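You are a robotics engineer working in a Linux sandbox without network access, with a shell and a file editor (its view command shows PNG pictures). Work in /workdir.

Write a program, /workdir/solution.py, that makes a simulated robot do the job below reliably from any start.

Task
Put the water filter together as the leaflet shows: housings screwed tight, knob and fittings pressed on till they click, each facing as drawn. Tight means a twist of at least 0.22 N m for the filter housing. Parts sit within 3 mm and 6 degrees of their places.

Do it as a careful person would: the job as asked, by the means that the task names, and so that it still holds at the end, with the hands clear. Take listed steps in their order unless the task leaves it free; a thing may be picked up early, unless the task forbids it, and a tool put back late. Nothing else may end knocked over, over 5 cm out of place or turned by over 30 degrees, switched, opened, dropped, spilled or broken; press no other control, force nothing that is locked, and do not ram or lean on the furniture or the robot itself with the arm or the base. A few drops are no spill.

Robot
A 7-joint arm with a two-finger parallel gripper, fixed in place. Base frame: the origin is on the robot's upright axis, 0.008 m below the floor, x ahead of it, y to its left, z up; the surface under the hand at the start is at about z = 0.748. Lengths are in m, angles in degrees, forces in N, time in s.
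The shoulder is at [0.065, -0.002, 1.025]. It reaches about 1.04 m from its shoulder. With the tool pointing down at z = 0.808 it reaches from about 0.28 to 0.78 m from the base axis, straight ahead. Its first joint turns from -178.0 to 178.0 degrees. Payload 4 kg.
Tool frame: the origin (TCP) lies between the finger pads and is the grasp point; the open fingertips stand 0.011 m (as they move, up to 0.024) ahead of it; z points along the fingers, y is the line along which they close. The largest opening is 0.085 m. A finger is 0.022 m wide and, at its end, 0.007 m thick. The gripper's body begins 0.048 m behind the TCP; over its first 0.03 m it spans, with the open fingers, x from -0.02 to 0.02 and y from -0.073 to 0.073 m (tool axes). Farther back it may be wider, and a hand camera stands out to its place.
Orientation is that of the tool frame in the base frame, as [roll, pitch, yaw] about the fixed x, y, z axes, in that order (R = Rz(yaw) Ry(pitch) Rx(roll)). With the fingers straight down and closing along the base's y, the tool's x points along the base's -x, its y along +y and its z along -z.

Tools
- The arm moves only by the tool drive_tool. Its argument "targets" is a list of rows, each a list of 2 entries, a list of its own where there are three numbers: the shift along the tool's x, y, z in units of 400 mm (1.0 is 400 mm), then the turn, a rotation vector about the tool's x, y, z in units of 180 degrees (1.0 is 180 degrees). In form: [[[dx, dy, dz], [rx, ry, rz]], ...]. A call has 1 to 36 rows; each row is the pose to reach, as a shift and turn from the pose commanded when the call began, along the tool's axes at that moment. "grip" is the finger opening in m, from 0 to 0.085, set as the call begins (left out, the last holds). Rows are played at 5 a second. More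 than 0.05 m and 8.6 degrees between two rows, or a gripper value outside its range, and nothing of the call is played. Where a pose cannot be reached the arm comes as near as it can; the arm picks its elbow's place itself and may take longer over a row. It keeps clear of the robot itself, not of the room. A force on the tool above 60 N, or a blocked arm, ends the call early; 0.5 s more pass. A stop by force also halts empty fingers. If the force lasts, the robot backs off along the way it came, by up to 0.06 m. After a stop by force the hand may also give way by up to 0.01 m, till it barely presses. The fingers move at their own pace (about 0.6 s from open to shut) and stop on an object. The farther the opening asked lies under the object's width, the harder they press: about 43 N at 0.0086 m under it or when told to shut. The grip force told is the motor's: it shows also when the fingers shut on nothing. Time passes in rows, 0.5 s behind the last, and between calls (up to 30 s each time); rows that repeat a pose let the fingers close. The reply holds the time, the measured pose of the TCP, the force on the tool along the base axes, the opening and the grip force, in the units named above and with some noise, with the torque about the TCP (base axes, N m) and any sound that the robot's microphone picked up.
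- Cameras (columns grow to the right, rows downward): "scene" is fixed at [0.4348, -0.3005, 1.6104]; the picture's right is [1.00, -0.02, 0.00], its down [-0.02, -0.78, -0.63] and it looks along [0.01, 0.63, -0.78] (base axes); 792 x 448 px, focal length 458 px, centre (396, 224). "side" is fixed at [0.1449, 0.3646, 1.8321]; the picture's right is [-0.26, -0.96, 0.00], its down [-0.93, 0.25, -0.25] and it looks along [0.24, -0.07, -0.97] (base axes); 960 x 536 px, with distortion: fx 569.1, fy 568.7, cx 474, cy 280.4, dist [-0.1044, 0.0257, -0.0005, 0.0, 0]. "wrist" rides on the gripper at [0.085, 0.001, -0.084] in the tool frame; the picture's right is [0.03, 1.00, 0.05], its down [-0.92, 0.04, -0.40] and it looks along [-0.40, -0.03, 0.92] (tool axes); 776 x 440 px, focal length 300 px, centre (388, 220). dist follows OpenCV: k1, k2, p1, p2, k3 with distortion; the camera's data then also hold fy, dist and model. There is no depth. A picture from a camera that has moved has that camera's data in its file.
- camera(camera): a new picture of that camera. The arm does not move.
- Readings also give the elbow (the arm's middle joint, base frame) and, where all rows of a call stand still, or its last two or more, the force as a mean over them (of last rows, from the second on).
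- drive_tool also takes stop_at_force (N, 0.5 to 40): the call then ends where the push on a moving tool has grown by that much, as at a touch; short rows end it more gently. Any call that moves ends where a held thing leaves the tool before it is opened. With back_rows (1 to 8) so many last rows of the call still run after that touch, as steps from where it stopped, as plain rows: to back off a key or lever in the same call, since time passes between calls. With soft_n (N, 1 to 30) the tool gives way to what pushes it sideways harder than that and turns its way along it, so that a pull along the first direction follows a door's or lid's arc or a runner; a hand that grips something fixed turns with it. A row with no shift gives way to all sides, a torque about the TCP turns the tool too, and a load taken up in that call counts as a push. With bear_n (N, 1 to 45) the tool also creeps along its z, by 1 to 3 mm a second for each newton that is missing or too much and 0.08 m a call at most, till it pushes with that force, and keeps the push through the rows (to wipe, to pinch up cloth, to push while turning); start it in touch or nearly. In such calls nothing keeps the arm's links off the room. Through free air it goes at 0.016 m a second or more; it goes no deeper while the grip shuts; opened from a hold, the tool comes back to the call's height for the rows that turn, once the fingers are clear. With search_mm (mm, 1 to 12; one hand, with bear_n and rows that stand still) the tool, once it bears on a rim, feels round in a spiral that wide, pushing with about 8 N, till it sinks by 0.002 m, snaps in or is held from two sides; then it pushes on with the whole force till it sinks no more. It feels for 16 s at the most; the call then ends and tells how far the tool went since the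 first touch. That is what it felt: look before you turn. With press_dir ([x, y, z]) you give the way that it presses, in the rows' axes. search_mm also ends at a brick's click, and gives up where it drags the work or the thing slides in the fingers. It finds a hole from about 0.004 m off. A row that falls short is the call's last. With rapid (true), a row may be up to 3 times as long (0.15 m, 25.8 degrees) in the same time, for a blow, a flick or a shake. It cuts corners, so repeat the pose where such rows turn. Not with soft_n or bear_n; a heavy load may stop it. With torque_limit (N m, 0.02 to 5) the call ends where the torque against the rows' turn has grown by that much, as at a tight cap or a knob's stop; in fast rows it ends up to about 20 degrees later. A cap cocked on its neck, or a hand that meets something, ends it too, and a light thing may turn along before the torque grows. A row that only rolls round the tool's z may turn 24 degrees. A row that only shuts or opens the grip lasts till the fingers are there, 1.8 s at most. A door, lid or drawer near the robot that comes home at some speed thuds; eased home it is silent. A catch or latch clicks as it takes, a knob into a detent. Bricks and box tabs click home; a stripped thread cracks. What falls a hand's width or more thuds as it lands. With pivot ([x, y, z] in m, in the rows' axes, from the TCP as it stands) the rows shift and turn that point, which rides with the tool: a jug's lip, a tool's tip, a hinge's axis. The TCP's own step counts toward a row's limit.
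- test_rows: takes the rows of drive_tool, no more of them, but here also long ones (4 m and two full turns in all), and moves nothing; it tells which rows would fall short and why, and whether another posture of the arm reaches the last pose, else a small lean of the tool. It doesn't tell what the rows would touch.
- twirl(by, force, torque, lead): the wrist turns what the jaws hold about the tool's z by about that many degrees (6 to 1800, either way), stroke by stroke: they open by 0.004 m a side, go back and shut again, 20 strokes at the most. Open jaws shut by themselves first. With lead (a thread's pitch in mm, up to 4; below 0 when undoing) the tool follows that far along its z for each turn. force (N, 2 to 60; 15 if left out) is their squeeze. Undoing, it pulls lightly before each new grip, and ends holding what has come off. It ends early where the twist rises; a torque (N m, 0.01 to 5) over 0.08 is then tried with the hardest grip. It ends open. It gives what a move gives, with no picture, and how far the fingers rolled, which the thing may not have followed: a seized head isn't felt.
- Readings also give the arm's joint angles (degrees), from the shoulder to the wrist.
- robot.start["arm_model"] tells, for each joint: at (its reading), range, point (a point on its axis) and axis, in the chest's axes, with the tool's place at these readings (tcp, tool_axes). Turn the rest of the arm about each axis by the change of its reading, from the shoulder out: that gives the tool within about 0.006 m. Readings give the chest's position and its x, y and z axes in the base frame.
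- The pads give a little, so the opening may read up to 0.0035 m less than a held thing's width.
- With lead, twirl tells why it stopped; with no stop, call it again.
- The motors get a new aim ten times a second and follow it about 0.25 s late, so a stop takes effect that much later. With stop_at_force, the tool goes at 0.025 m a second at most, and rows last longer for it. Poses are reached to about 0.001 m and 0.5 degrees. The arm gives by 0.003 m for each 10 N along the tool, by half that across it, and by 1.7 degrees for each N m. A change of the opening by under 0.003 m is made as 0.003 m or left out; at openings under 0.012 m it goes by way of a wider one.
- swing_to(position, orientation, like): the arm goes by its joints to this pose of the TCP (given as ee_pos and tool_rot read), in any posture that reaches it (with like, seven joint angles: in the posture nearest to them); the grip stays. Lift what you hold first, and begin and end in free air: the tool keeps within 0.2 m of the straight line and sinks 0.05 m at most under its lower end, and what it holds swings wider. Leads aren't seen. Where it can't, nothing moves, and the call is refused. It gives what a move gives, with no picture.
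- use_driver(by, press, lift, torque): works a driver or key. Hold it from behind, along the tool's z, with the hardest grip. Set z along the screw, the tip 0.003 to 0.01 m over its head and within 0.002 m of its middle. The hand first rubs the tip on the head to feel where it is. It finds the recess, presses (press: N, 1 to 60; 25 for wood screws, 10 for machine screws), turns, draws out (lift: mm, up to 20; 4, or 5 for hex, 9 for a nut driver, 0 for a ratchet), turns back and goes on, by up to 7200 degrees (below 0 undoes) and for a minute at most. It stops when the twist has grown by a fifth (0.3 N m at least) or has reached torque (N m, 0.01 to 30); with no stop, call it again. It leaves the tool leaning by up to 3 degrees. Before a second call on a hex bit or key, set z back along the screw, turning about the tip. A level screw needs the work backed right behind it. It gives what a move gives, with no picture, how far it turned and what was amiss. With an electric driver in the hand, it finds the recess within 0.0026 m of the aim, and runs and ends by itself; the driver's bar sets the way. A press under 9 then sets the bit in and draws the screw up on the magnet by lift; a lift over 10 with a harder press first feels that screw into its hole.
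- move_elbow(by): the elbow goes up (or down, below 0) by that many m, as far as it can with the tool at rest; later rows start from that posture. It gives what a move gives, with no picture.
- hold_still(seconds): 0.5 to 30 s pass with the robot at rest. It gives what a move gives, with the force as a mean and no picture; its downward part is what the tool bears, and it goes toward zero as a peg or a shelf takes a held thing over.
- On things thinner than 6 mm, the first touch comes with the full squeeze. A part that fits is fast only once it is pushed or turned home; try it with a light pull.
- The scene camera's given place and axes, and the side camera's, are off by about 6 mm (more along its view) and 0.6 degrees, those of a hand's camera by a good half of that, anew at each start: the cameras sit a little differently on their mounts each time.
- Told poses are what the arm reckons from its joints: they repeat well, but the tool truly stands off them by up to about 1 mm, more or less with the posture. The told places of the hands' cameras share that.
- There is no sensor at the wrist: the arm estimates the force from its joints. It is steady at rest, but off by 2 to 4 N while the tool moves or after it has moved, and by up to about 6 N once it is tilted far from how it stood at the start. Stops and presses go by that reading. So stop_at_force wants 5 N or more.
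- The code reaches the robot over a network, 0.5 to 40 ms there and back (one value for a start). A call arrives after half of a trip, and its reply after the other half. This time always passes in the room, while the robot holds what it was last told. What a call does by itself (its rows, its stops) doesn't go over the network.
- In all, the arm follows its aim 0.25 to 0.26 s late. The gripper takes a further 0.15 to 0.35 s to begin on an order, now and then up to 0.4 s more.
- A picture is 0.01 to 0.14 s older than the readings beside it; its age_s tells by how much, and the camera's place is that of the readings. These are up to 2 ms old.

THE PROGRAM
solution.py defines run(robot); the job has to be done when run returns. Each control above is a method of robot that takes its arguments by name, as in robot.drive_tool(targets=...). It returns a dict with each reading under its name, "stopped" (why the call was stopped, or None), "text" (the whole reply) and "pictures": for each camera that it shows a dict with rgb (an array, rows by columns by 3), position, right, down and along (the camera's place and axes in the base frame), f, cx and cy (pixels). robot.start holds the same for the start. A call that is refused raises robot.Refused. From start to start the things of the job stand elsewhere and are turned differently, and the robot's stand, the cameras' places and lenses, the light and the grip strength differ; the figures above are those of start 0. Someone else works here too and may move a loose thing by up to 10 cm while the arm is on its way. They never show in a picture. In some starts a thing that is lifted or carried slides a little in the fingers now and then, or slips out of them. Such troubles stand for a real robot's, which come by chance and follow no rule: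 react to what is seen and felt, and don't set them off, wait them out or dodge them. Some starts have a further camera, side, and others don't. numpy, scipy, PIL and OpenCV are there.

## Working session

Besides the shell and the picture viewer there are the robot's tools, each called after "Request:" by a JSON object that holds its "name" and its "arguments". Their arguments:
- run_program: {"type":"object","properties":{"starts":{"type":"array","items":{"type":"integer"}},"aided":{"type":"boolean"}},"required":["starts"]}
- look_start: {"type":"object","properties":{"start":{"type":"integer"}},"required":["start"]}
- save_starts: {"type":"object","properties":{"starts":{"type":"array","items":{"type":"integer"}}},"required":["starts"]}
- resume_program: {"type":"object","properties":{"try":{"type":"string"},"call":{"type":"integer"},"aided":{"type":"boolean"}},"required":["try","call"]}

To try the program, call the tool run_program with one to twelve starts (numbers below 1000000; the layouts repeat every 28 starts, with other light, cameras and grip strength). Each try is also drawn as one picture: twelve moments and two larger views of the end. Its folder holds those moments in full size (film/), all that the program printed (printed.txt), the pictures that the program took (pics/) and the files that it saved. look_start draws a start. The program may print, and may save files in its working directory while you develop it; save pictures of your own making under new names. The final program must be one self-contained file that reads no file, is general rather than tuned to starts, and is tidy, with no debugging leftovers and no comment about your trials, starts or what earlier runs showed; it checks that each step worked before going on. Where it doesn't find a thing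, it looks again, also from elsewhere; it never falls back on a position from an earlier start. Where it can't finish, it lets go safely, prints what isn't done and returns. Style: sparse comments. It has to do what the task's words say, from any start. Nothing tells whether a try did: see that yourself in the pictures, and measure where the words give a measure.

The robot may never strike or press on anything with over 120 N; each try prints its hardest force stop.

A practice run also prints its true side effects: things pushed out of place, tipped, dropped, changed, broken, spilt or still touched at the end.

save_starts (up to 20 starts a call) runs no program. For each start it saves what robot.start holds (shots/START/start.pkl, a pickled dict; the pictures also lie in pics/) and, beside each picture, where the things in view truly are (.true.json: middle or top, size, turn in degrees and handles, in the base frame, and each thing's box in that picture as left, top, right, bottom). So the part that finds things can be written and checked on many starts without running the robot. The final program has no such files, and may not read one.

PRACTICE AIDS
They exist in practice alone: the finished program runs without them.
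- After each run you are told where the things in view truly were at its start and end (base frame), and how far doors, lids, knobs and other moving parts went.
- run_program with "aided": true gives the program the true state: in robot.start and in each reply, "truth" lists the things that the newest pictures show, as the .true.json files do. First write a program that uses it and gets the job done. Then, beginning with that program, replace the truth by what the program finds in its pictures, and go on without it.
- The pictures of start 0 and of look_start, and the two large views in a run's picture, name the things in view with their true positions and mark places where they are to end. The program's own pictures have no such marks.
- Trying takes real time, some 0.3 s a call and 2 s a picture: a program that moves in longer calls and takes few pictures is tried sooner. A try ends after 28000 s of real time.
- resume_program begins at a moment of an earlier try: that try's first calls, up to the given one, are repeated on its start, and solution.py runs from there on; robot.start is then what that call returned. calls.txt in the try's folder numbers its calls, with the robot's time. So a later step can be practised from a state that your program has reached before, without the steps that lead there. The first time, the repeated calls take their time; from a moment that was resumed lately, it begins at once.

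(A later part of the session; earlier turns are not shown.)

Request:
{"name": "run_program", "arguments": {"starts": [10,13,14,15]}}

```text
start 10: the program ran to its end; ended at 3077 s after 1772 calls; force stops 0; side effects: wf cartridge2 on the floor; wf cartridge2 was dropped, not set down; wf spout was dropped, not set down; wf housing1 was dropped, not set down; wf housing0 was dropped, not set down; wf valve was dropped, not set down; picture: runs/029_start10/film.png
truly, at the start (base frame, m): filter base middle [0.461, 0.297, 0.769], turned -68.0 degrees; sealing ring middle [0.34, 0.743, 0.772], turned -147.0 degrees; core tube middle [0.24, 0.661, 0.82], turned -101.0 degrees; white sediment cartridge middle [0.252, 0.486, 0.815], turned -41.0 degrees; sealing ring middle [0.383, 0.678, 0.772], turned 25.0 degrees; core tube middle [0.272, 0.605, 0.82], turned -14.0 degrees; black carbon cartridge middle [0.194, 0.562, 0.815], turned 79.0 degrees; sealing ring middle [0.429, 0.606, 0.772], turned -148.0 degrees; core tube middle [0.342, 0.554, 0.82], turned 177.0 degrees; orange ceramic cartridge middle [0.15, 0.648, 0.815], turned 66.0 degrees; valve core middle [0.684, 0.041, 0.782], turned -111.0 degrees; filter housing middle [0.553, 0.104, 0.822], turned -88.0 degrees; filter housing middle [0.561, 0.014, 0.822], turned -138.0 degrees; filter housing middle [0.603, -0.059, 0.822], turned -44.0 degrees; hose elbow middle [0.717, 0.178, 0.787], turned -60.0 degrees; pressure gauge middle [0.647, 0.106, 0.796], turned -156.0 degrees
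truly, at the end (base frame, m): filter base middle [0.462, 0.297, 0.769], turned -68.0 degrees; sealing ring middle [0.489, 0.308, 0.778], turned -143.0 degrees; core tube middle [0.489, 0.308, 0.834], turned 42.0 degrees; white sediment cartridge middle [0.457, 0.386, 0.828], turned 127.0 degrees; sealing ring middle [0.456, 0.386, 0.778], turned 90.0 degrees; core tube middle [0.457, 0.386, 0.834], turned 150.0 degrees; black carbon cartridge middle [0.489, 0.308, 0.828], turned -142.0 degrees; sealing ring middle [0.521, 0.23, 0.778], turned -41.0 degrees; core tube middle [0.521, 0.23, 0.834], turned -85.0 degrees; orange ceramic cartridge middle [-0.277, 0.399, 0.025], turned 118.0 degrees; valve core middle [0.707, 0.042, 0.773], turned -91.0 degrees; filter housing middle [0.489, 0.308, 0.84], turned 132.0 degrees; filter housing middle [0.521, 0.23, 0.84], turned 124.0 degrees; filter housing middle [0.456, 0.386, 0.84], turned -59.0 degrees; hose elbow middle [0.672, 0.097, 0.77], turned 14.0 degrees; pressure gauge middle [0.723, 0.247, 0.768], turned -82.0 degrees
sealing ring: dropped
sealing ring: dropped
sealing ring: it slipped from the fingers
sealing ring: dropped
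core tube: dropped
core tube: dropped
core tube: dropped
white cartridge: dropped
black cartridge: dropped
orange cartridge: it isn't where it was
orange cartridge: dropped
FAILURE the orange cartridge wasn't found
filter housing: dropped
filter housing: dropped
filter housing: dropped
valve core: dropped
valve core: it isn't where it was
valve core: it isn't where it was
valve core: it isn't where it was
valve core: it isn't where it was
valve core: it isn't where it was
valve core: it isn't where it was
valve core: it isn't where it was
FAILURE the valve core can't be gripped where it is
knob: dropped
knob: it isn't where it was
knob: it isn't where it was
knob: it isn't where it was
knob: it isn't where it was
FAILURE the knob couldn't be put on
pressure gauge: dropped
FAILURE the pressure gauge can't be gripped where it is
spout: dropped
spout: it doesn't go on
spout: it doesn't go on
spout: it doesn't go on
spout: it doesn't go on
spout: there is no room for the hand
spout: there is no room for the hand
spout: there is no room for the hand
spout: there is no room for the hand
spout: there is no room for the hand
FAILURE the spout couldn't be put on
hose elbow: it isn't where it was
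hose elbow: dropped
FAILURE the hose elbow can't be gripped where it is
The water filter is put together.

start 13: the program ran to its end; ended at 4144 s after 2170 calls; force stops 0; side effects: wf housing1 was dropped, not set down; wf gauge was dropped, not set down; wf valve was dropped, not set down; wf cartridge2 was dropped, not set down; wf spout was dropped, not set down; wf housing2 was dropped, not set down; picture: runs/029_start13/film.png
truly, at the start (base frame, m): filter base middle [0.423, 0.389, 0.771], turned -53.0 degrees; sealing ring middle [0.302, 0.784, 0.774], turned 42.0 degrees; core tube middle [0.208, 0.69, 0.824], turned -2.0 degrees; white sediment cartridge middle [0.111, 0.682, 0.818], turned 40.0 degrees; sealing ring middle [0.35, 0.713, 0.774], turned 36.0 degrees; core tube middle [0.278, 0.641, 0.824], turned 123.0 degrees; black carbon cartridge middle [0.191, 0.59, 0.818], turned 65.0 degrees; sealing ring middle [0.398, 0.637, 0.774], turned -148.0 degrees; core tube middle [0.285, 0.564, 0.824], turned 79.0 degrees; orange ceramic cartridge middle [0.244, 0.525, 0.818], turned 150.0 degrees; valve core middle [0.66, 0.132, 0.786], turned 43.0 degrees; filter housing middle [0.501, 0.107, 0.826], turned 32.0 degrees; filter housing middle [0.568, 0.069, 0.826], turned -174.0 degrees; filter housing middle [0.632, -0.042, 0.826], turned 165.0 degrees; hose elbow middle [0.668, 0.254, 0.789], turned -47.0 degrees; pressure gauge middle [0.607, 0.216, 0.799], turned -170.0 degrees
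truly, at the end (base frame, m): filter base middle [0.423, 0.39, 0.771], turned -53.0 degrees; sealing ring middle [0.5, 0.337, 0.78], turned 164.0 degrees; core tube middle [0.52, 0.512, 0.755], turned 52.0 degrees; white sediment cartridge middle [0.396, 0.478, 0.832], turned -165.0 degrees; sealing ring middle [0.447, 0.408, 0.78], turned 178.0 degrees; core tube middle [0.447, 0.407, 0.838], turned -44.0 degrees; black carbon cartridge middle [0.447, 0.408, 0.832], turned -140.0 degrees; sealing ring middle [0.395, 0.478, 0.78], turned 58.0 degrees; core tube middle [0.395, 0.478, 0.838], turned -119.0 degrees; orange ceramic cartridge middle [0.5, 0.339, 0.832], turned -27.0 degrees; valve core middle [0.738, 0.142, 0.774], turned -36.0 degrees; filter housing middle [0.394, 0.478, 0.845], turned -66.0 degrees; filter housing middle [0.447, 0.407, 0.845], turned 76.0 degrees; filter housing middle [0.614, 0.394, 0.776], turned -139.0 degrees; hose elbow middle [0.536, 0.454, 0.756], turned -114.0 degrees; pressure gauge middle [0.362, 0.398, 0.815], turned -53.0 degrees
sealing ring: dropped
sealing ring: dropped
sealing ring: dropped
core tube: dropped
core tube: dropped
core tube: dropped
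core tube: the grip missed it
core tube: it isn't where it was
core tube: it isn't where it was
FAILURE the core tube can't be gripped where it is
white cartridge: dropped
black cartridge: dropped
orange cartridge: dropped
orange cartridge: it isn't in its place
orange cartridge: it isn't in its place
orange cartridge: it isn't in its place
orange cartridge: it isn't in its place
orange cartridge: it isn't in its place
orange cartridge: it isn't in its place
orange cartridge: it isn't in its place
orange cartridge: it isn't in its place
orange cartridge: it isn't in its place
FAILURE the orange cartridge couldn't be put on
filter housing: dropped
filter housing: dropped
filter housing: dropped
filter housing: the grip missed it
filter housing: the grip missed it
filter housing: the grip missed it
filter housing: the grip missed it
filter housing: the grip missed it
filter housing: the grip missed it
filter housing: the grip missed it
filter housing: the grip missed it
FAILURE the filter housing couldn't be put on
valve core: dropped
valve core: the grip missed it
FAILURE the valve core can't be gripped where it is
knob: dropped
knob: it isn't where it was
knob: it isn't where it was
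knob: it isn't where it was
knob: it isn't where it was
knob: it isn't where it was
knob: it isn't where it was
knob: it isn't where it was
knob: it isn't where it was
FAILURE the knob couldn't be put on
pressure gauge: dropped
hose elbow: dropped
hose elbow: it isn't where it was
hose elbow: the grip missed it
hose elbow: the grip missed it
hose elbow: it isn't where it was
hose elbow: the grip missed it
hose elbow: the grip missed it
hose elbow: the grip missed it
hose elbow: the grip missed it
hose elbow: it isn't where it was
FAILURE the hose elbow couldn't be put on
spout: dropped
The water filter is put together.

start 14: the program ran to its end; ended at 2952 s after 1503 calls; force stops 0; side effects: wf housing1 was dropped, not set down; wf cartridge1 was dropped, not set down; wf cartridge2 was dropped, not set down; wf spout was dropped, not set down; picture: runs/029_start14/film.png
truly, at the start (base frame, m): filter base middle [0.488, 0.32, 0.756], turned -54.0 degrees; sealing ring middle [0.361, 0.742, 0.758], turned -147.0 degrees; core tube middle [0.289, 0.673, 0.805], turned 41.0 degrees; white sediment cartridge middle [0.2, 0.619, 0.8], turned 36.0 degrees; sealing ring middle [0.407, 0.679, 0.758], turned 10.0 degrees; core tube middle [0.309, 0.604, 0.805], turned 107.0 degrees; black carbon cartridge middle [0.264, 0.489, 0.8], turned -111.0 degrees; sealing ring middle [0.455, 0.606, 0.758], turned -154.0 degrees; core tube middle [0.376, 0.526, 0.805], turned -21.0 degrees; orange ceramic cartridge middle [0.234, 0.57, 0.8], turned 131.0 degrees; valve core middle [0.667, 0.085, 0.768], turned 7.0 degrees; filter housing middle [0.561, 0.119, 0.807], turned -121.0 degrees; filter housing middle [0.581, 0.049, 0.807], turned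 130.0 degrees; filter housing middle [0.636, -0.055, 0.807], turned 85.0 degrees; hose elbow middle [0.712, 0.208, 0.773], turned -55.0 degrees; pressure gauge middle [0.642, 0.162, 0.783], turned -55.0 degrees
truly, at the end (base frame, m): filter base middle [0.49, 0.321, 0.756], turned -54.0 degrees; sealing ring middle [0.559, 0.271, 0.764], turned 140.0 degrees; core tube middle [0.512, 0.337, 0.818], turned -146.0 degrees; white sediment cartridge middle [0.464, 0.403, 0.813], turned 129.0 degrees; sealing ring middle [0.512, 0.338, 0.764], turned -144.0 degrees; core tube middle [0.559, 0.271, 0.818], turned -22.0 degrees; black carbon cartridge middle [0.512, 0.338, 0.813], turned -146.0 degrees; sealing ring middle [0.465, 0.403, 0.764], turned -78.0 degrees; core tube middle [0.465, 0.403, 0.818], turned 155.0 degrees; orange ceramic cartridge middle [0.559, 0.27, 0.813], turned 20.0 degrees; valve core middle [0.48, 0.264, 0.783], turned -98.0 degrees; filter housing middle [0.465, 0.403, 0.824], turned 92.0 degrees; filter housing middle [0.56, 0.271, 0.824], turned 157.0 degrees; filter housing middle [0.512, 0.337, 0.824], turned -67.0 degrees; hose elbow middle [0.614, 0.205, 0.751], turned 128.0 degrees; pressure gauge middle [0.433, 0.33, 0.796], turned 125.0 degrees
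sealing ring: dropped
sealing ring: dropped
sealing ring: dropped
core tube: dropped
core tube: dropped
core tube: dropped
white cartridge: dropped
black cartridge: dropped
orange cartridge: dropped
filter housing: dropped
filter housing: dropped
filter housing: dropped
valve core: dropped
valve core: the way to it was blocked
valve core: the way to it was blocked
valve core: the way to it was blocked
valve core: the way to it was blocked
knob: dropped
knob: it isn't where it was
knob: it isn't where it was
knob: it isn't where it was
knob: it isn't where it was
knob: it isn't where it was
knob: it isn't where it was
knob: it isn't where it was
FAILURE the knob couldn't be put on
pressure gauge: dropped
spout: the way to it was blocked
spout: dropped
spout: the way to it was blocked
spout: the way to it was blocked
spout: the way to it was blocked
spout: the way to it was blocked
spout: the way to it was blocked
spout: the way to it was blocked
spout: the way to it was blocked
spout: the way to it was blocked
FAILURE the spout couldn't be put on
hose elbow: dropped
FAILURE the hose elbow can't be gripped where it is
The water filter is put together.

start 15: the program ran to its end; ended at 2902 s after 1502 calls; force stops 0; side effects: wf housing2 was dropped, not set down; wf spout was dropped, not set down; wf cartridge1 was dropped, not set down; wf housing0 was dropped, not set down; wf valve was dropped, not set down; picture: runs/029_start15/film.png
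truly, at the start (base frame, m): filter base middle [0.271, 0.489, 0.755], turned -21.0 degrees; sealing ring middle [-0.015, 0.8, 0.757], turned -117.0 degrees; core tube middle [-0.083, 0.676, 0.806], turned 171.0 degrees; white sediment cartridge middle [0.073, 0.55, 0.8], turned 108.0 degrees; sealing ring middle [0.06, 0.77, 0.757], turned -85.0 degrees; core tube middle [-0.009, 0.659, 0.806], turned -103.0 degrees; black carbon cartridge middle [-0.072, 0.616, 0.8], turned -109.0 degrees; sealing ring middle [0.137, 0.737, 0.757], turned 48.0 degrees; core tube middle [0.08, 0.618, 0.806], turned -10.0 degrees; orange ceramic cartridge middle [-0.024, 0.585, 0.8], turned 149.0 degrees; valve core middle [0.596, 0.357, 0.769], turned 58.0 degrees; filter housing middle [0.466, 0.28, 0.807], turned -17.0 degrees; filter housing middle [0.528, 0.239, 0.807], turned 105.0 degrees; filter housing middle [0.621, 0.199, 0.807], turned 126.0 degrees; hose elbow middle [0.573, 0.473, 0.772], turned -32.0 degrees; pressure gauge middle [0.516, 0.414, 0.781], turned -109.0 degrees
truly, at the end (base frame, m): filter base middle [0.271, 0.49, 0.755], turned -21.0 degrees; sealing ring middle [0.36, 0.487, 0.763], turned -17.0 degrees; core tube middle [0.201, 0.547, 0.819], turned -23.0 degrees; white sediment cartridge middle [0.201, 0.547, 0.814], turned -8.0 degrees; sealing ring middle [0.281, 0.517, 0.763], turned 9.0 degrees; core tube middle [0.36, 0.486, 0.819], turned 126.0 degrees; black carbon cartridge middle [0.281, 0.517, 0.814], turned 71.0 degrees; sealing ring middle [0.202, 0.547, 0.763], turned -156.0 degrees; core tube middle [0.281, 0.516, 0.819], turned -76.0 degrees; orange ceramic cartridge middle [0.359, 0.486, 0.814], turned 51.0 degrees; valve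 core middle [0.595, 0.356, 0.772], turned 143.0 degrees; filter housing middle [0.295, 0.7, 0.76], turned -128.0 degrees; filter housing middle [0.202, 0.547, 0.826], turned 46.0 degrees; filter housing middle [0.281, 0.517, 0.826], turned -118.0 degrees; hose elbow middle [0.411, 0.619, 0.74], turned -84.0 degrees; pressure gauge middle [0.417, 0.397, 0.741], turned -3.0 degrees
sealing ring: dropped
sealing ring: dropped
sealing ring: dropped
core tube: dropped
core tube: dropped
core tube: dropped
white cartridge: dropped
black cartridge: dropped
orange cartridge: dropped
filter housing: dropped
filter housing: dropped
filter housing: the grip missed it
filter housing: the grip missed it
filter housing: the grip missed it
filter housing: dropped
filter housing: the grip missed it
filter housing: the grip missed it
filter housing: the grip missed it
filter housing: the grip missed it
filter housing: a part beside it has moved
FAILURE the filter housing couldn't be put on
valve core: dropped
FAILURE the valve core can't be gripped where it is
knob: dropped
knob: it isn't where it was
knob: it isn't where it was
knob: it isn't where it was
knob: it isn't where it was
knob: it isn't where it was
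knob: it isn't where it was
knob: it isn't where it was
knob: it isn't where it was
FAILURE the knob couldn't be put on
pressure gauge: it isn't where it was
FAILURE the pressure gauge can't be gripped where it is
spout: dropped
FAILURE the spout can't be gripped where it is
hose elbow: dropped
FAILURE the hose elbow can't be gripped where it is
The water filter is put together.
```

```bash
cd /workdir; python rp.py 029
```

```text
## 029_start10 ring@135 w5.3 !slipped from fingers 146 v; tube@297 v d3; cart@444 !isn't where was 448 v !orange cartridge wasn't found 551!; core@791 v !isn't where was 821 !isn't where was 836 !isn't where was 853 [23.17 t89 0,126,0 aside] !isn't where was 915 [4.11 t0 0,16,0] !isn't where was 930 !isn't where was 947 !isn't where was 962 !valve core can't be gripped where is 1019!; knob@1019 v [10.16 t93 0,90,0 aside] !isn't where was 1057 [10.15 t93 0,114,0 aside] [9.97 t95 0,-90,0 aside] [10.09 t95 0,-90,0 aside] [9.85 t96 0,-90,0 aside] !isn't where was 1198 [9.95 t88 0,-78,0 aside] [10.21 t97 0,-90,0 aside] [9.93 t88 0,78,0 aside] !isn't where was 1302 [9.85 t95 0,-90,0 aside] !isn't where was 1329 !knob couldn't be put on 1329!; gaug@1329 v !pressure gauge can't be gripped where is 1368!; spou@1368 v [10.82 t93 180,48,0] !doesn't go on 1487 !doesn't go on 1563 !doesn't go on 1638 d124 !doesn't go on 1712 !there is no room for hand 1713 !there is no room for hand 1713 !there is no room for hand 1713 !there is no room for hand 1713 !there is no room for hand 1713 !spout couldn't be put on 1713!; elbo@1718 !isn't where was 1721 [4.33 t0 -90,24,0] v !hose elbow can't be gripped where is 1771!
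   ['The water filter is put together.']
## 029_start13 ring@85 v [0.83 t13 180,0,10] p p; tube@289 v [2.51 t94 0,78,0 aside] [11.41 t90 0,-90,0 aside] !grip missed 372 [8.9 t89 0,90,0 aside] !isn't where was 400 [11.26 t90 0,90,0 aside] !isn't where was 426 !core tube can't be gripped where is 448!; cart@496 v d3; cart@547 v !isn't in its place 607 [4.21 t0 0,0,0] !isn't in its place 655 [4.29 t0 0,0,0] !isn't in its place 703 [4.22 t0 0,0,0] !isn't in its place 750 [4.23 t0 0,0,0] !isn't in its place 797 [4.18 t0 0,0,0] !isn't in its place 845 [4.13 t0 0,0,0] !isn't in its place 893 [4.44 t0 0,0,0] !isn't in its place 941 [4.24 t0 0,0,0] d9 !isn't in its place 988 !orange cartridge couldn't be put on 988!; hous@1166 v [2.11 t90 0,-90,0 aside] [2.45 t89 0,102,0 aside] !grip missed 1249 [2.11 t88 0,90,0 aside] !grip missed 1281 [1.95 t89 0,90,0 aside] !grip missed 1313 [2.61 t89 0,102,0 aside] !grip missed 1345 [2.7 t89 0,-78,0 aside] !grip missed 1378 [2.77 t89 0,78,0 aside] !grip missed 1409 [2.75 t89 0,-90,0 aside] !grip missed 1441 [2.79 t89 0,-90,0 aside] !grip missed 1472 !filter housing couldn't be put on 1472!; core@1472 v [20.37 t90 0,-56,0] !grip missed 1520 !valve core can't be gripped where is 1544!; knob@1544 v [10.01 t95 0,90,0 aside] !isn't where was 1583 [10.37 t97 0,-102,0 aside] !isn't where was 1609 [12.27 t96 0,-102,0 aside] !isn't where was 1634 [12.43 t95 0,-102,0 aside] !isn't where was 1659 [9.92 t96 0,-126,0 aside] !isn't where was 1684 [10.01 t94 0,114,0 aside] [9.86 t91 0,-90,0 aside] !isn't where was 1748 [10.19 t91 0,-90,0 aside] !isn't where was 1774 [10.5 t92 0,-102,0 aside] !isn't where was 1800 !knob couldn't be put on 1800!; elbo@1853 v [14.31 t92 90,40,0] !isn't where was 1895 [3.19 t91 90,-90,0 aside] !grip missed 1928 [4.69 t90 -90,90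,0 aside] !grip missed 1957 [9.05 t0 180,16,-5] !isn't where was 1972 [6.29 t90 90,-90,0 aside] !grip missed 2002 [7.88 t90 -90,78,0 aside] !grip missed 2032 [7.02 t90 90,-78,0 aside] !grip missed 2062 [8.4 t90 90,-90,0 aside] !grip missed 2092 [3.12 t91 -90,102,0 aside] !isn't where was 2118 !hose elbow couldn't be put on 2118!
   ['The water filter is put together.']
## 029_start14 ring@136 v p p; tube@289 [3.59 t89 0,40,0] v [3.07 t89 0,48,0]; cart@338 v d3; cart@389 v [0.11 t89 0,48,0]; core@795 v [3.76 t80 0,24,0] !way to was blocked 819 [3.84 t81 0,24,0] !way to was blocked 831 [3.81 t81 0,24,0] !way to was blocked 843 [3.79 t81 0,24,0] !way to was blocked 855 [3.84 t81 0,32,0]; knob@893 v [12.79 t98 0,-102,0 aside] !isn't where was 934 [10.81 t94 0,-90,0 aside] [10.88 t93 0,-90,0 aside] !isn't where was 999 [10.86 t93 0,-90,0 aside] !isn't where was 1025 [11.03 t94 0,-90,0 aside] !isn't where was 1051 [3.87 t97 0,48,0] !isn't where was 1067 [11.46 t100 0,-102,0 aside] !isn't where was 1094 [11.0 t98 0,-90,0 aside] [10.63 t89 0,-90,0 aside] !isn't where was 1156 !knob couldn't be put on 1156!; gaug@1156 v [1.8 t90 -90,40,0] top; spou@1233 !way to was blocked 1236 v [10.57 t92 180,48,0] !way to was blocked 1286 [10.57 t94 180,48,0] !way to was blocked 1311 [10.58 t93 180,48,0] !way to was blocked 1336 [10.58 t93 180,48,0] !way to was blocked 1362 [10.59 t94 180,48,0] !way to was blocked 1388 [10.57 t94 180,48,0] !way to was blocked 1413 [10.58 t95 180,48,0] !way to was blocked 1438 [10.58 t93 180,48,0] !way to was blocked 1464 !spout couldn't be put on 1464!; elbo@1464 v !hose elbow can't be gripped where is 1502!
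   ['The water filter is put together.']
## 029_start15 ring@134 v p p; cart@339 v [1.72 t90 0,-90,0 aside] [0.2 t90 0,48,0] d3; hous@566 v gone:pressur; hous@790 [0.49 t89 0,48,0] !grip missed 800 [0.55 t89 0,48,0] !grip missed 822 [0.84 t89 0,56,0] !grip missed 844 [2.18 t90 0,90,0 aside] [0.42 t89 0,48,0] v [2.07 t89 0,90,0 aside] !grip missed 946 [2.61 t89 0,90,0 aside] !grip missed 978 [2.62 t89 0,102,0 aside] !grip missed 1010 [2.62 t89 0,90,0 aside] !grip missed 1041 [2.72 t89 0,-90,0 aside] gone:pressur !a part beside has moved 1067 !filter housing couldn't be put on 1067!; core@1067 v !valve core can't be gripped where is 1104!; knob@1104 v [10.1 t92 0,90,0 aside] !isn't where was 1144 [9.8 t94 0,114,0 aside] [2.72 t94 0,48,0] !isn't where was 1198 [10.17 t94 0,90,0 aside] !isn't where was 1225 [3.37 t89 0,48,0] !isn't where was 1241 [5.77 t88 0,48,0] !isn't where was 1267 [2.73 t94 0,48,0] !isn't where was 1283 [10.85 t96 0,-102,0 aside] !isn't where was 1310 [10.36 t97 0,90,0 aside] !isn't where was 1336 !knob couldn't be put on 1336!; gaug@1336 !isn't where was 1339 !pressure gauge can't be gripped where is 1396!; spou@1396 v !spout can't be gripped where is 1464!; elbo@1464 v !hose elbow can't be gripped where is 1501!
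   ['The water filter is put together.']
```

```bash
cd /workdir && ls && wc -l src/*.py && cat mk.sh && ls runs 2>/dev/null | tail -5
```

```text
dev.py
e1.py
e2.py
e3.py
e4.py
ed.py
fz.py
lg.sh
lg2.sh
m.py
mk.sh
one.py
pics
rep.py
rp.py
rs.py
runs
sec.sh
shots
solution.py
src
src_v19
start0
t1.py
t10.py
t11.py
t12.py
t13.py
t14.py
t15.py
t16.py
t17.py
t18.py
t19.py
t2.py
t20.py
t21.py
t22.py
t23.py
t24.py
t25.py
t26.py
t3.py
t4.py
t5.py
t6.py
t7.py
t8.py
t9.py
tr.py
u.py
v
vb.py
z.py
  203 src/a_arm.py
  253 src/b_vision.py
   81 src/c_base.py
  383 src/d_parts.py
   73 src/e_plan.py
  172 src/m_job.py
  136 src/m_planner.py
  450 src/n_steps.py
   60 src/x_dbg.py
 1811 total
cat src/[a-x]_*.py $1 > solution.py
028_start93
029_start10
029_start13
029_start14
029_start15
```

```bash
cd /workdir && cat src/a_arm.py
```

```text
from contextlib import suppress
from copy import copy
from dataclasses import dataclass, replace
from functools import cached_property

import cv2
import numpy as np
from scipy import ndimage
from scipy.optimize import differential_evolution, least_squares
from scipy.spatial.transform import Rotation

UP = np.array([0.0, 0.0, 1.0])


def rotvec(v):
    return cv2.Rodrigues(np.asarray(v, float))[0]


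def rot_z(deg):
    return rotvec(UP * np.radians(deg))


def heading(deg):
    return rot_z(deg)[:, 0]


def bearing(v):
    return float(np.degrees(np.arctan2(v[1], v[0])))


def wrap(deg, period=360.0):
    return (deg + period / 2) % period - period / 2


def unit(v):
    return v / np.linalg.norm(v, axis=-1, keepdims=True)


def angle_between(A, B):
    return np.degrees(Rotation.from_matrix(A.T @ B).magnitude())


def tool_down(yaw, lean=0.0):
    """Fingers down, camera towards yaw; lean tips the wrist over to the camera's side."""
    return rot_z(yaw) @ rotvec([0, np.radians(lean), 0]) @ np.diag([1.0, -1.0, -1.0])


class Kinematics:
    def __init__(self, start):
        model = start["arm_model"]
        chest = np.array(start["chest position"])
        self.zero = np.array(model["at"])
        self.limits = np.array(model["range"])
        self.points = np.array(model["point"]) + chest
        self.axes = unit(np.array(model["axis"]))
        self.tcp = np.array(model["tcp"]) + chest
        self.rot = Rotation.from_euler("xyz", start["tool_rot"], degrees=True).as_matrix()

    def azimuth(self, p):
        return bearing(np.asarray(p)[:2] - self.points[0, :2])

    def forward(self, q):
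        R, t, axes, points = np.eye(3), np.zeros(3), [], []
        for axis, point, angle in zip(self.axes, self.points, np.radians(q - self.zero)):
            axes.append(R @ axis)
            points.append(R @ point + t)
            step = rotvec(axis * angle)
            t = t + R @ (point - step @ point)
            R = R @ step
        p = R @ self.tcp + t
        jacobian = np.vstack([np.cross(axes, p - np.array(points)).T, np.array(axes).T])
        return p, R @ self.rot, jacobian

    def inverse(self, p, R, swivel):
        """Joint angles with the elbow up and the third joint at swivel, or None."""
        az = self.azimuth(p)
        q = np.array([az, 40, swivel, 70, -0.7 * swivel, 70, wrap(bearing(R[:, 1]) + 90 - az)], float)
        free = [0, 1, 3, 4, 5, 6]
        for _ in range(40):
            at, rot, jacobian = self.forward(q)
            error = np.r_[p - at, Rotation.from_matrix(R @ rot.T).as_rotvec()]
            if np.abs(error).max() < 1e-4:
                q[6] = wrap(q[6])
                return q
            J = jacobian[:, free]
            step = np.degrees(np.linalg.solve(J.T @ J + 1e-5 * np.eye(6), J.T @ error))
            q[free] += step * min(1.0, 25 / np.abs(step).max())
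            q[3] = max(q[3], 1.0)
        return None

    def posture(self, p, R, margin=12.0):
        """The most upright posture that keeps clear of the joints' ends, or None."""
        margins = np.array([5, 5, 5, 6, 5, 3, margin])
        for swivel in (0, 12, -12, 24, -24, 36, -36, 50, -50, 65, -65):
            q = self.inverse(np.asarray(p, float), R, swivel)
            if q is None and swivel == 0:
                break
            if q is not None and (q > self.limits[:, 0] + margins).all() and (q < self.limits[:, 1] - margins).all():
                return q
        return None

    def within_reach(self, p, R, pivot):
        """The pose, tipped about pivot towards the robot as far as it takes to reach it."""
        for tip in range(0, 45, 4):
            turn = rotvec(heading(self.azimuth(p) - 90) * np.radians(tip))
            pose = pivot + turn @ (p - pivot), turn @ R
            if self.posture(*pose) is not None:
                return pose
        return p, R


class Arm:
    def __init__(self, robot):
        self.robot = robot
        self.kin = Kinematics(robot.start)
        self.clicks = 0
        self.note(robot.start)
        self.settle()

    def note(self, reply):
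        self.reply = reply
        self.p = np.array(reply["ee_pos"])
        self.R = Rotation.from_euler("xyz", reply["tool_rot"], degrees=True).as_matrix()
        self.q = np.array(reply["joint angles"])
        self.force = np.array(reply["force"])
        self.twist = reply["torque"][2]
        self.width = reply["grip_width"]
        self.clicks += any("snap" in line or "click" in line for line in reply["text"].splitlines() if "heard" in line)
        return reply

    def settle(self):
        """Counts further moves from where the tool is, which takes out the error that it stands with."""
        self.aim_p, self.aim_R = self.p, self.R

    def play(self, poses, **options):
        rows = [[(self.aim_R.T @ (p - self.aim_p) / 0.4).tolist(),
                 (Rotation.from_matrix(self.aim_R.T @ R).as_rotvec() / np.pi).tolist()] for p, R in poses]
        reply = self.note(self.robot.drive_tool(targets=rows, **options))
        cut_short = reply["stopped"] or "out of reach" in reply["text"]
        self.aim_p, self.aim_R = (self.p, self.R) if cut_short else poses[-1]
        return not cut_short

    def follow(self, poses, **options):
        return all(self.play(poses[k:k + 36], **options) for k in range(0, len(poses), 36))

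    def line(self, p, R=None, step=0.03, dwell=0, **options):
        p0, R0 = self.aim_p, self.aim_R
        spin = Rotation.from_matrix(R0.T @ (R0 if R is None else R)).as_rotvec()
        n = int(max(np.linalg.norm(p - p0) / step, np.degrees(np.linalg.norm(spin)) / 8)) + 1
        poses = [(p0 + (p - p0) * k / n, R0 @ rotvec(spin * k / n)) for k in range(1, n + 1)]
        return self.follow(poses + poses[-1:] * dwell, **options)

    def wrist_turn(self, p, R):
        return wrap(bearing(R[:, 1]) + 90 - self.kin.azimuth(p))

    def arc(self, p, R, **options):
        """Goes round the robot's axis to a pose, the way that keeps the wrist off its joint's end."""
        hub = self.kin.points[0] * [1, 1, 0]
        ends, leans = [], []
        for at, rot in ((self.aim_p, self.aim_R), (p, R)):
            azimuth, turn = self.kin.azimuth(at), self.wrist_turn(at, rot)
            ends.append(np.array([azimuth, np.linalg.norm((at - hub)[:2]), at[2], turn]))
            leans.append(Rotation.from_matrix(rot_z(-azimuth) @ rot @ tool_down(turn).T).as_rotvec())

        def pose(t):
            azimuth, radius, z, turn = ends[0] + (ends[1] - ends[0]) * t
            lean = rotvec(leans[0] + (leans[1] - leans[0]) * t)
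            return hub + heading(azimuth) * radius + UP * z, rot_z(azimuth) @ lean @ tool_down(turn)

        fine = [pose(t) for t in np.linspace(0, 1, 21)]
        pace = max(max(np.linalg.norm(b[0] - a[0]) / 0.035, angle_between(a[1], b[1]) / 8) for a, b in zip(fine, fine[1:]))
        return self.follow([pose(t) for t in np.linspace(0, 1, int(20 * pace) + 2)[1:]] + [(p, R)], **options)

    def swing(self, p, R, q):
        euler = Rotation.from_matrix(R).as_euler("xyz", degrees=True)
        try:
            self.note(self.robot.swing_to(position=p.tolist(), orientation=euler.tolist(), like=q.tolist()))
        except self.robot.Refused:
            log('refused', p, q)
            return False
        self.aim_p, self.aim_R = (self.p, self.R) if self.reply["stopped"] else (p, R)
        return not self.reply["stopped"]

    def travel(self, p, R, **options):
        """A move through free air. Near the wrist's end the elbow has to be swung out, and back afterwards."""
        def eased(at, rot, side):
            return rot @ rot_z(wrap(self.wrist_turn(at, rot) - side * 150))

        if abs(self.q[2]) > 15 or abs(self.wrist_turn(self.aim_p, self.aim_R)) > 163:
            near_end = abs(self.wrist_turn(self.aim_p, self.aim_R)) > 150
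            home = eased(self.aim_p, self.aim_R, np.sign(self.q[6])) if near_end else self.aim_R
            q = self.kin.posture(self.aim_p, home)
            if q is None or not self.swing(self.aim_p, home, q):
                self.line(self.aim_p, home)
        q = self.kin.posture(p, R)
        if q is None:
            return False
        if q[2] == 0 and abs(self.wrist_turn(p, R)) <= 163:
            return self.arc(p, R, **options)
        return self.arc(p, eased(p, R, np.sign(q[6])), **options) and (self.swing(p, R, q) or self.line(p, R))

    def grip(self, width):
        self.play([(self.aim_p, self.aim_R)], grip=float(np.clip(width, 0, 0.085)))
```

```bash
cd /workdir && cat src/b_vision.py src/c_base.py
```

```text
GAMMA = 1.7


def fingertip_reach(width):
    """How far the fingertips stand ahead of the TCP at this opening."""
    return float(np.interp(width, [0, 0.02, 0.04, 0.06, 0.085], [0.0243, 0.0238, 0.0218, 0.0182, 0.011]))


def box_corners(x, y, z):
    return np.array([[i, j, k] for i in x for j in y for k in z], float)


def finger_boxes(width):
    tip, half = fingertip_reach(width), width / 2
    boxes = [box_corners((-0.0125, 0.0125), (half - 0.001, half + 0.009), (tip - 0.04, tip + 0.001)),
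             box_corners((-0.0125, 0.0125), (half, half + 0.02), (tip - 0.04, tip - 0.012)),
             box_corners((-0.021, 0.021), (0, half + 0.05), (-0.06, tip - 0.04))]
    return boxes + [box * [1, -1, 1] for box in boxes]


class View:
    """A picture with its camera. mount is the shared correction (shift, turn) in the camera's axes."""

    def __init__(self, picture, mount=None, hand=None):
        self.rgb = picture["rgb"].astype(np.float32)
        self.told_eye = np.array(picture["position"], float)
        u, _, vt = np.linalg.svd(np.array([picture[k] for k in ("right", "down", "along")]).T)
        self.told_axes = u @ vt
        self.focal = np.array([picture["f"], picture.get("fy", picture["f"])])
        self.centre = np.array([picture["cx"], picture["cy"]]) - 0.5
        self.dist = np.array(picture.get("dist", np.zeros(5)), float)
        self.mount = np.zeros(6) if mount is None else mount
        self.hand = hand

    @property
    def eye(self):
        return self.told_eye + self.told_axes @ self.mount[:3]

    @property
    def axes(self):
        return self.told_axes @ rotvec(self.mount[3:])

    def project(self, points):
        local = (points - self.eye) @ self.axes
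        flat = local[..., :2] / np.maximum(local[..., 2:], 1e-3)
        if self.dist.any():
            r2 = np.minimum((flat ** 2).sum(-1, keepdims=True), 2.0)
            flat = flat * (1 + self.dist[0] * r2 + self.dist[1] * r2 ** 2)
        return flat * self.focal + self.centre

    def rays(self, pixels):
        flat = (np.asarray(pixels, float) - self.centre) / self.focal
        if self.dist.any():
            flat = cv2.undistortPoints(flat.reshape(-1, 1, 2), np.eye(3), self.dist).reshape(flat.shape)
        return unit(np.concatenate([flat, np.ones_like(flat[..., :1])], -1) @ self.axes.T)

    def on_plane(self, pixels, z):
        rays = self.rays(pixels)
        return self.eye + rays * (z - self.eye[2]) / np.minimum(rays[..., 2:], -1e-3)

    @cached_property
    def clear(self):
        """1 where the picture isn't covered by the fingers."""
        mask = np.zeros(self.rgb.shape[:2], np.uint8)
        mask[3:-3, 3:-3] = 1
        if self.hand:
            p, R, width = self.hand
            for box in finger_boxes(width):
                cv2.fillConvexPoly(mask, cv2.convexHull(self.project(p + box @ R.T).astype(np.int32)), 0)
        return cv2.erode(mask, np.ones((3, 3), np.uint8)).astype(np.float32)

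    @cached_property
    def light(self):
        return (self.rgb / 255) ** GAMMA

    @cached_property
    def tint(self):
        """Colour without brightness, in which shading makes no edges."""
        smooth = cv2.GaussianBlur(self.rgb, (0, 0), 0.7) + 8
        return smooth / smooth.sum(2, keepdims=True)


def in_hand(views):
    """The mean of these pictures, as seen from the tool's frame."""
    axes = np.mean([v.hand[1].T @ v.told_axes for v in views], 0)
    picture = dict(zip(("right", "down", "along"), axes.T), f=views[0].focal[0],
                   cx=views[0].centre[0] + 0.5, cy=views[0].centre[1] + 0.5,
                   position=np.mean([(v.told_eye - v.hand[0]) @ v.hand[1] for v in views], 0),
                   rgb=255 * np.mean([v.light for v in views], 0) ** (1 / GAMMA))
    return View(picture, views[0].mount)


def sample(image, pixels):
    flat = pixels.reshape(-1, 2).astype(np.float32)
    padded = np.vstack([flat, np.zeros((1024 - len(flat) % 1024, 2), np.float32)]).reshape(-1, 1024, 2)
    values = cv2.remap(image, padded, None, cv2.INTER_LINEAR)
    return values.reshape(-1, *image.shape[2:])[:len(flat)].reshape(pixels.shape[:-1] + image.shape[2:])


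def rod(a, b, radius, edges="s", bore=0.0, end_radius=None):
    """A round solid from a to b in mm. edges: s sides, a and b the ends' rims, h the bore's rim at b."""
    a, b = (np.array([0, 0, e] if np.isscalar(e) else e, float) for e in (a, b))
    return a, b, radius, radius if end_radius is None else end_radius, bore, edges


class Body:
    """A shape made of rods, with its place and size."""

    by_tint = False

    def __init__(self, shape, p, R, scale):
        self.shape, self.p, self.R, self.scale = shape, np.array(p, float), R, scale

    def at(self, p, R):
        moved = copy(self)
        moved.p, moved.R = np.array(p, float), R
        return moved

    def turned(self, turn, pivot, shift=0.0):
        return self.at(pivot + turn @ (self.p - pivot) + shift, turn @ self.R)

    def spun(self, deg):
        return self.at(self.p, self.R @ rot_z(deg))

    def seen_from(self, p, R):
        return self.at((self.p - p) @ R, R.T @ self.R)

    def carried_to(self, p, R):
        return self.at(p + R @ self.p, R @ self.R)

    def world(self, local):
        return self.p + np.asarray(local) * (self.scale / 1000) @ self.R.T

    def local(self, world):
        return (world - self.p) @ self.R * (1000 / self.scale)

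    def contains(self, world, margin):
        points = self.local(world)
        inside = np.zeros(points.shape[:-1], bool)
        for a, b, ra, rb, bore, _ in self.shape:
            length = np.linalg.norm(b - a)
            along = (points - a) @ (b - a) / length
            off = np.sqrt(np.maximum(((points - a) ** 2).sum(-1) - along ** 2, 0))
            radius = ra + (rb - ra) * np.clip(along / length, 0, 1)
            inside |= ((along > -margin) & (along < length + margin) & (off < radius + margin)
                       & (off >= (bore - margin if bore else 0)))
        return inside

    def outline(self, view, others=(), spacing=2.5):
        """The edge points (local mm) that this view sees, with their tangents."""
        eye = self.local(view.eye)
        points, tangents = [], []
        for a, b, ra, rb, bore, edges in self.shape:
            axis = unit(b - a)
            across = (eye - a) - axis * ((eye - a) @ axis)
            u = unit(across + 1e-9)
            v = np.cross(axis, u)
            step = spacing * np.linalg.norm(eye - (a + b) / 2) / view.focal[0]
            for key, centre, radius in (("a", a, ra), ("b", b, rb), ("h", b, bore)):
                if key in edges:
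                    angle = np.linspace(0, 2 * np.pi, max(8, int(2 * np.pi * radius / step)), endpoint=False)[:, None]
                    points.append(centre + radius * (np.cos(angle) * u + np.sin(angle) * v))
                    tangents.append(np.cos(angle) * v - np.sin(angle) * u)
            length = np.linalg.norm(b - a)
            cos = (ra + (rb - ra) * ((eye - a) @ axis) / length) / (np.linalg.norm(across) + 1e-9)
            if "s" in edges and abs(cos) < 0.95:
                count = max(1, round(length * np.linalg.norm(across) / np.linalg.norm(eye - (a + b) / 2) / step))
                t = (np.arange(count)[:, None] + 0.5) / count
                for side in (1, -1) if ra else (1,):
                    normal = cos * u + side * np.sqrt(1 - cos ** 2) * v
                    line = b - a + (rb - ra) * normal
                    points.append(a + ra * normal + t * line)
                    tangents.append(np.tile(unit(line), (count, 1)))
        points, tangents = np.vstack(points), np.vstack(tangents)
        world = self.world(points)
        towards = unit(view.eye - world)[:, None]
        seen = ~self.contains(world[:, None] + towards * np.geomspace(5e-4, 0.12, 24)[:, None], -0.03).any(1)
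        for other in others:
            steps = np.arange(0.003, np.linalg.norm(view.eye - self.p), 0.005)[:, None]
            seen &= ~other.contains(world[:, None] + towards * steps, 0.7).any(1)
        return points[seen], tangents[seen]


def surface_points(body):
    points = []
    for a, b, ra, _, _, _ in body.shape:
        u = unit(np.cross(b - a, [0.31, 0.53, 0.79]))
        v = np.cross(unit(b - a), u)
        angle = np.linspace(0, 2 * np.pi, max(4, int(ra)), endpoint=False)[:, None]
        for centre in np.linspace(a, b, 2 + int(np.linalg.norm(b - a) / 12)):
            points.append(centre + ra * (np.cos(angle) * u + np.sin(angle) * v))
    return body.world(np.vstack(points))


def project_edges(view, body, points, tangents):
    pixels = view.project(body.world(points))
    along = unit(view.project(body.world(points + 0.1 * tangents)) - pixels + 1e-12)
    return pixels, along[:, ::-1] * [1, -1]


def match_edges(view, body, reach, others=()):
    """Pairs outline points with the nearest strong edge: points, edge pixels, normals, weights."""
    points, tangents = body.outline(view, others)
    pixels, normals = project_edges(view, body, points, tangents)
    keep = sample(view.clear, pixels) > 0.99
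    points, pixels, normals = points[keep], pixels[keep], normals[keep]
    offsets = np.arange(-reach - 1.5, reach + 1.51, 0.5)
    line = pixels[:, None] + offsets[:, None] * normals[:, None]
    along = (normals[:, ::-1] * [1, -1])[:, None]
    profile = sum(sample(view.tint if body.by_tint else view.light, line + k * along) for k in (-1, 0, 1)) / 3
    gain = 50 if body.by_tint else 9 / (profile.mean((1, 2))[:, None] + 0.02) ** 0.7
    slope = gain * np.linalg.norm(profile[:, 2:] - profile[:, :-2], axis=-1)
    left, mid, right = slope[:, :-2], slope[:, 1:-1], slope[:, 2:]
    offsets = offsets[2:-2]
    merit = np.sqrt(mid) * ((mid >= left) & (mid >= right)) * np.exp(-0.5 * (offsets / reach) ** 2)
    pick = np.arange(len(points)), merit.argmax(1)
    bend = np.minimum(left[pick] - 2 * mid[pick] + right[pick], -1e-6)
    shift = offsets[pick[1]] + np.clip(0.25 * (left[pick] - right[pick]) / bend, -0.5, 0.5)
    weights = np.clip((mid[pick] - 0.4) / 1.6, 0, 1) * (merit[pick] > 0)
    return points, pixels + shift[:, None] * normals, normals, weights


def edge_errors(view, body, match):
    points, pixels, normals, _ = match
    return ((view.project(body.world(points)) - pixels) * normals).sum(1)


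def fit_edges(build, spread, views, reaches=(5, 3, 1.5), others=(), emphasis=None):
    """Finds the x for which build(x), a body or one for each view, lies on the pictures' edges.

    Gives that and the share of its outline that has an edge under it."""
    spread = np.asarray(spread, float)
    x = np.zeros(len(spread))

    def bodies(y):
        built = build(y * spread)
        return built if isinstance(built, list) else [built] * len(views)

    def errors(y):
        return np.concatenate([edge_errors(*each) for each in zip(views, bodies(y), matches)])

    def residuals(y):
        error = errors(y) / (0.25 * reach)
        return np.r_[np.sign(error) * np.sqrt(np.log1p(error ** 2)) * weights * 0.6, y]

    for reach in reaches:
        matches = [match_edges(view, body, reach, others) for view, body in zip(views, bodies(x))]
        weights = np.concatenate([m[3] * k for m, k in zip(matches, emphasis or [1] * len(views))])
        x = least_squares(residuals, x, method="lm", xtol=1e-5, ftol=1e-5, max_nfev=25 * (len(x) + 1)).x
    hits = (np.abs(errors(x)) < 0.8) & (weights > 0.2)
    return build(x * spread), (hits.mean() if len(hits) > 15 else 0.0)


# The base's axes: x runs from IN to OUT, y from the ports to the sockets, z up from its underside.
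PLATE_TOP, PORT_TOP, SOCKET_TOP = 28.0, 44.3, 41.6
PORTS = np.array([[-110.0, -40, 0], [-41, -40, 0], [41, -40, 0], [110, -40, 0]])
SOCKETS = np.array([[-82.0, 29, 0], [0, 29, 0], [82, 29, 0]])
PORT_SHAPES = [rod(at + UP * PLATE_TOP, at + UP * PORT_TOP, radius, "sab", radius - 5.5)
               for at, radius in zip(PORTS, (10.2, 9.15, 12.0, 11.15))]
SOCKET_SHAPES = [rod(at + UP * PLATE_TOP, at + UP * SOCKET_TOP, 22.85, "sah", 19.07) for at in SOCKETS]
PLATE_POINTS = [(x, y, PLATE_TOP - 1) for x in range(-135, 136, 10) for y in (-67, -45, -22, 0, 22, 45, 67)]
FINGER_EDGES = [rod(np.multiply(a, [1, side, 1]), np.multiply(b, [1, side, 1]), 0) for side in (1, -1) for a, b in (
    ((-11.1, 42.55, -18), (-11.1, 42.55, 7)), ((-8, 42.33, 11), (8, 42.33, 11)), ((11, 44.3, 7.95), (11, 48.3, 7.95)),
    ((11, 48.9, 3), (11, 48.9, 8)), ((11, 44.5, -26.05), (11, 48, -26.05)), ((11, 43.95, -24), (11, 43.95, 6)))]


def blue_spots(view):
    red, _, blue = cv2.split(cv2.GaussianBlur(view.rgb, (0, 0), 0.8))
    mask = ((blue - red) / (blue + red + 20) > 0.27) & (view.clear > 0)
    mask = cv2.morphologyEx(mask.astype(np.uint8), cv2.MORPH_CLOSE, np.ones((3, 3), np.uint8))
    contours = cv2.findContours(mask, cv2.RETR_EXTERNAL, cv2.CHAIN_APPROX_SIMPLE)[0]
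    moments = [cv2.moments(cv2.convexHull(c)) for c in contours]
    moments = sorted((m for m in moments if m["m00"] > 10), key=lambda m: -m["m00"])[:30]
    return np.array([[m["m10"] / m["m00"], m["m01"] / m["m00"]] for m in moments]).reshape(-1, 2)


def spot_base(view, table):
    """A row of blue ports beside a pale plate: (merit, rough base, port numbers, their pixels) or None."""
    pixels = blue_spots(view)
    spots = view.on_plane(pixels, table + 0.038)
    plate = np.array([[x, y, PLATE_TOP] for x in (-120, -41, 41, 120) for y in (-15, 10, 35, 55)])
    best = None
    for i, j in np.ndindex(len(spots), len(spots)):
        for m, n in ((0, 3), (0, 2), (1, 3)):
            scale = 1000 * np.linalg.norm(spots[j] - spots[i]) / (PORTS[n, 0] - PORTS[m, 0])
            if not 0.82 < scale < 1.25:
                continue
            R = rot_z(bearing(spots[j] - spots[i]))
            base = Body(PORT_SHAPES + SOCKET_SHAPES, spots[i] - UP * 0.038 - R @ PORTS[m] * scale / 1000, R, scale)
            gaps = np.linalg.norm((base.world(PORTS)[:, None] - spots)[..., :2], axis=-1)
            ports = np.flatnonzero(gaps.min(1) < 0.009)
            if len(ports) < 3:
                continue
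            at = view.project(base.world(plate))
            colours = sample(view.rgb, at)[sample(view.clear, at) > 0.5]
            pale = colours.min(1) / np.percentile(view.rgb[::8, ::8].min(2), 97)
            if len(pale) >= 6 and np.median(pale) > 0.55:
                merit = len(ports) + 5 * np.minimum(pale, 1.1).mean() - 50 * gaps.min(1)[ports].sum()
                if best is None or merit > best[0]:
                    best = merit, base, ports, pixels[gaps.argmin(1)[ports]]
    return best


def calibrate(views, base, mount):
    """Fits the base's pose and size together with the hand camera's true seat on its bracket."""
    def builder(start, seat):
        def build(x):
            mount[:] = seat + x[5:11]
            return Body(start.shape, start.p + x[:3], rot_z(x[3]) @ start.R, start.scale + x[4])
        return build

    sightings = [(view, found) for view in views if (found := spot_base(view, base.p[2]))
                 and np.linalg.norm(found[1].p - base.p) < 0.05]
    if len(sightings) < 3:
        return base, 0.0
    spread = np.array([0.03, 0.03, 0.03, 10, 0.1] + [0.004] * 3 + [0.007] * 3)
    rough = builder(base, np.zeros(6))

    def residuals(y):
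        centres = rough(y * spread).world(PORTS + UP * 37)
        return np.concatenate([(v.project(centres[found[2]]) - found[3]).ravel() / 2 for v, found in sightings] + [y / 2])

    base = rough(least_squares(residuals, np.zeros(11), loss="soft_l1").x * spread)
    base, _ = fit_edges(builder(base, mount.copy()), spread, views, reaches=(6, 4, 2.5))
    fine = builder(base, mount.copy())

    def with_fingers(x):
        return [fine(x)] * len(views) + [Body(FINGER_EDGES, np.zeros(3), rot_z(x[11]), 1.0)]

    bodies, quality = fit_edges(with_fingers, [*spread, 0.3], views + [in_hand(views)], (5, 3, 2, 1.5),
                                emphasis=[1] * len(views) + [1.5])
    return bodies[0], quality
```

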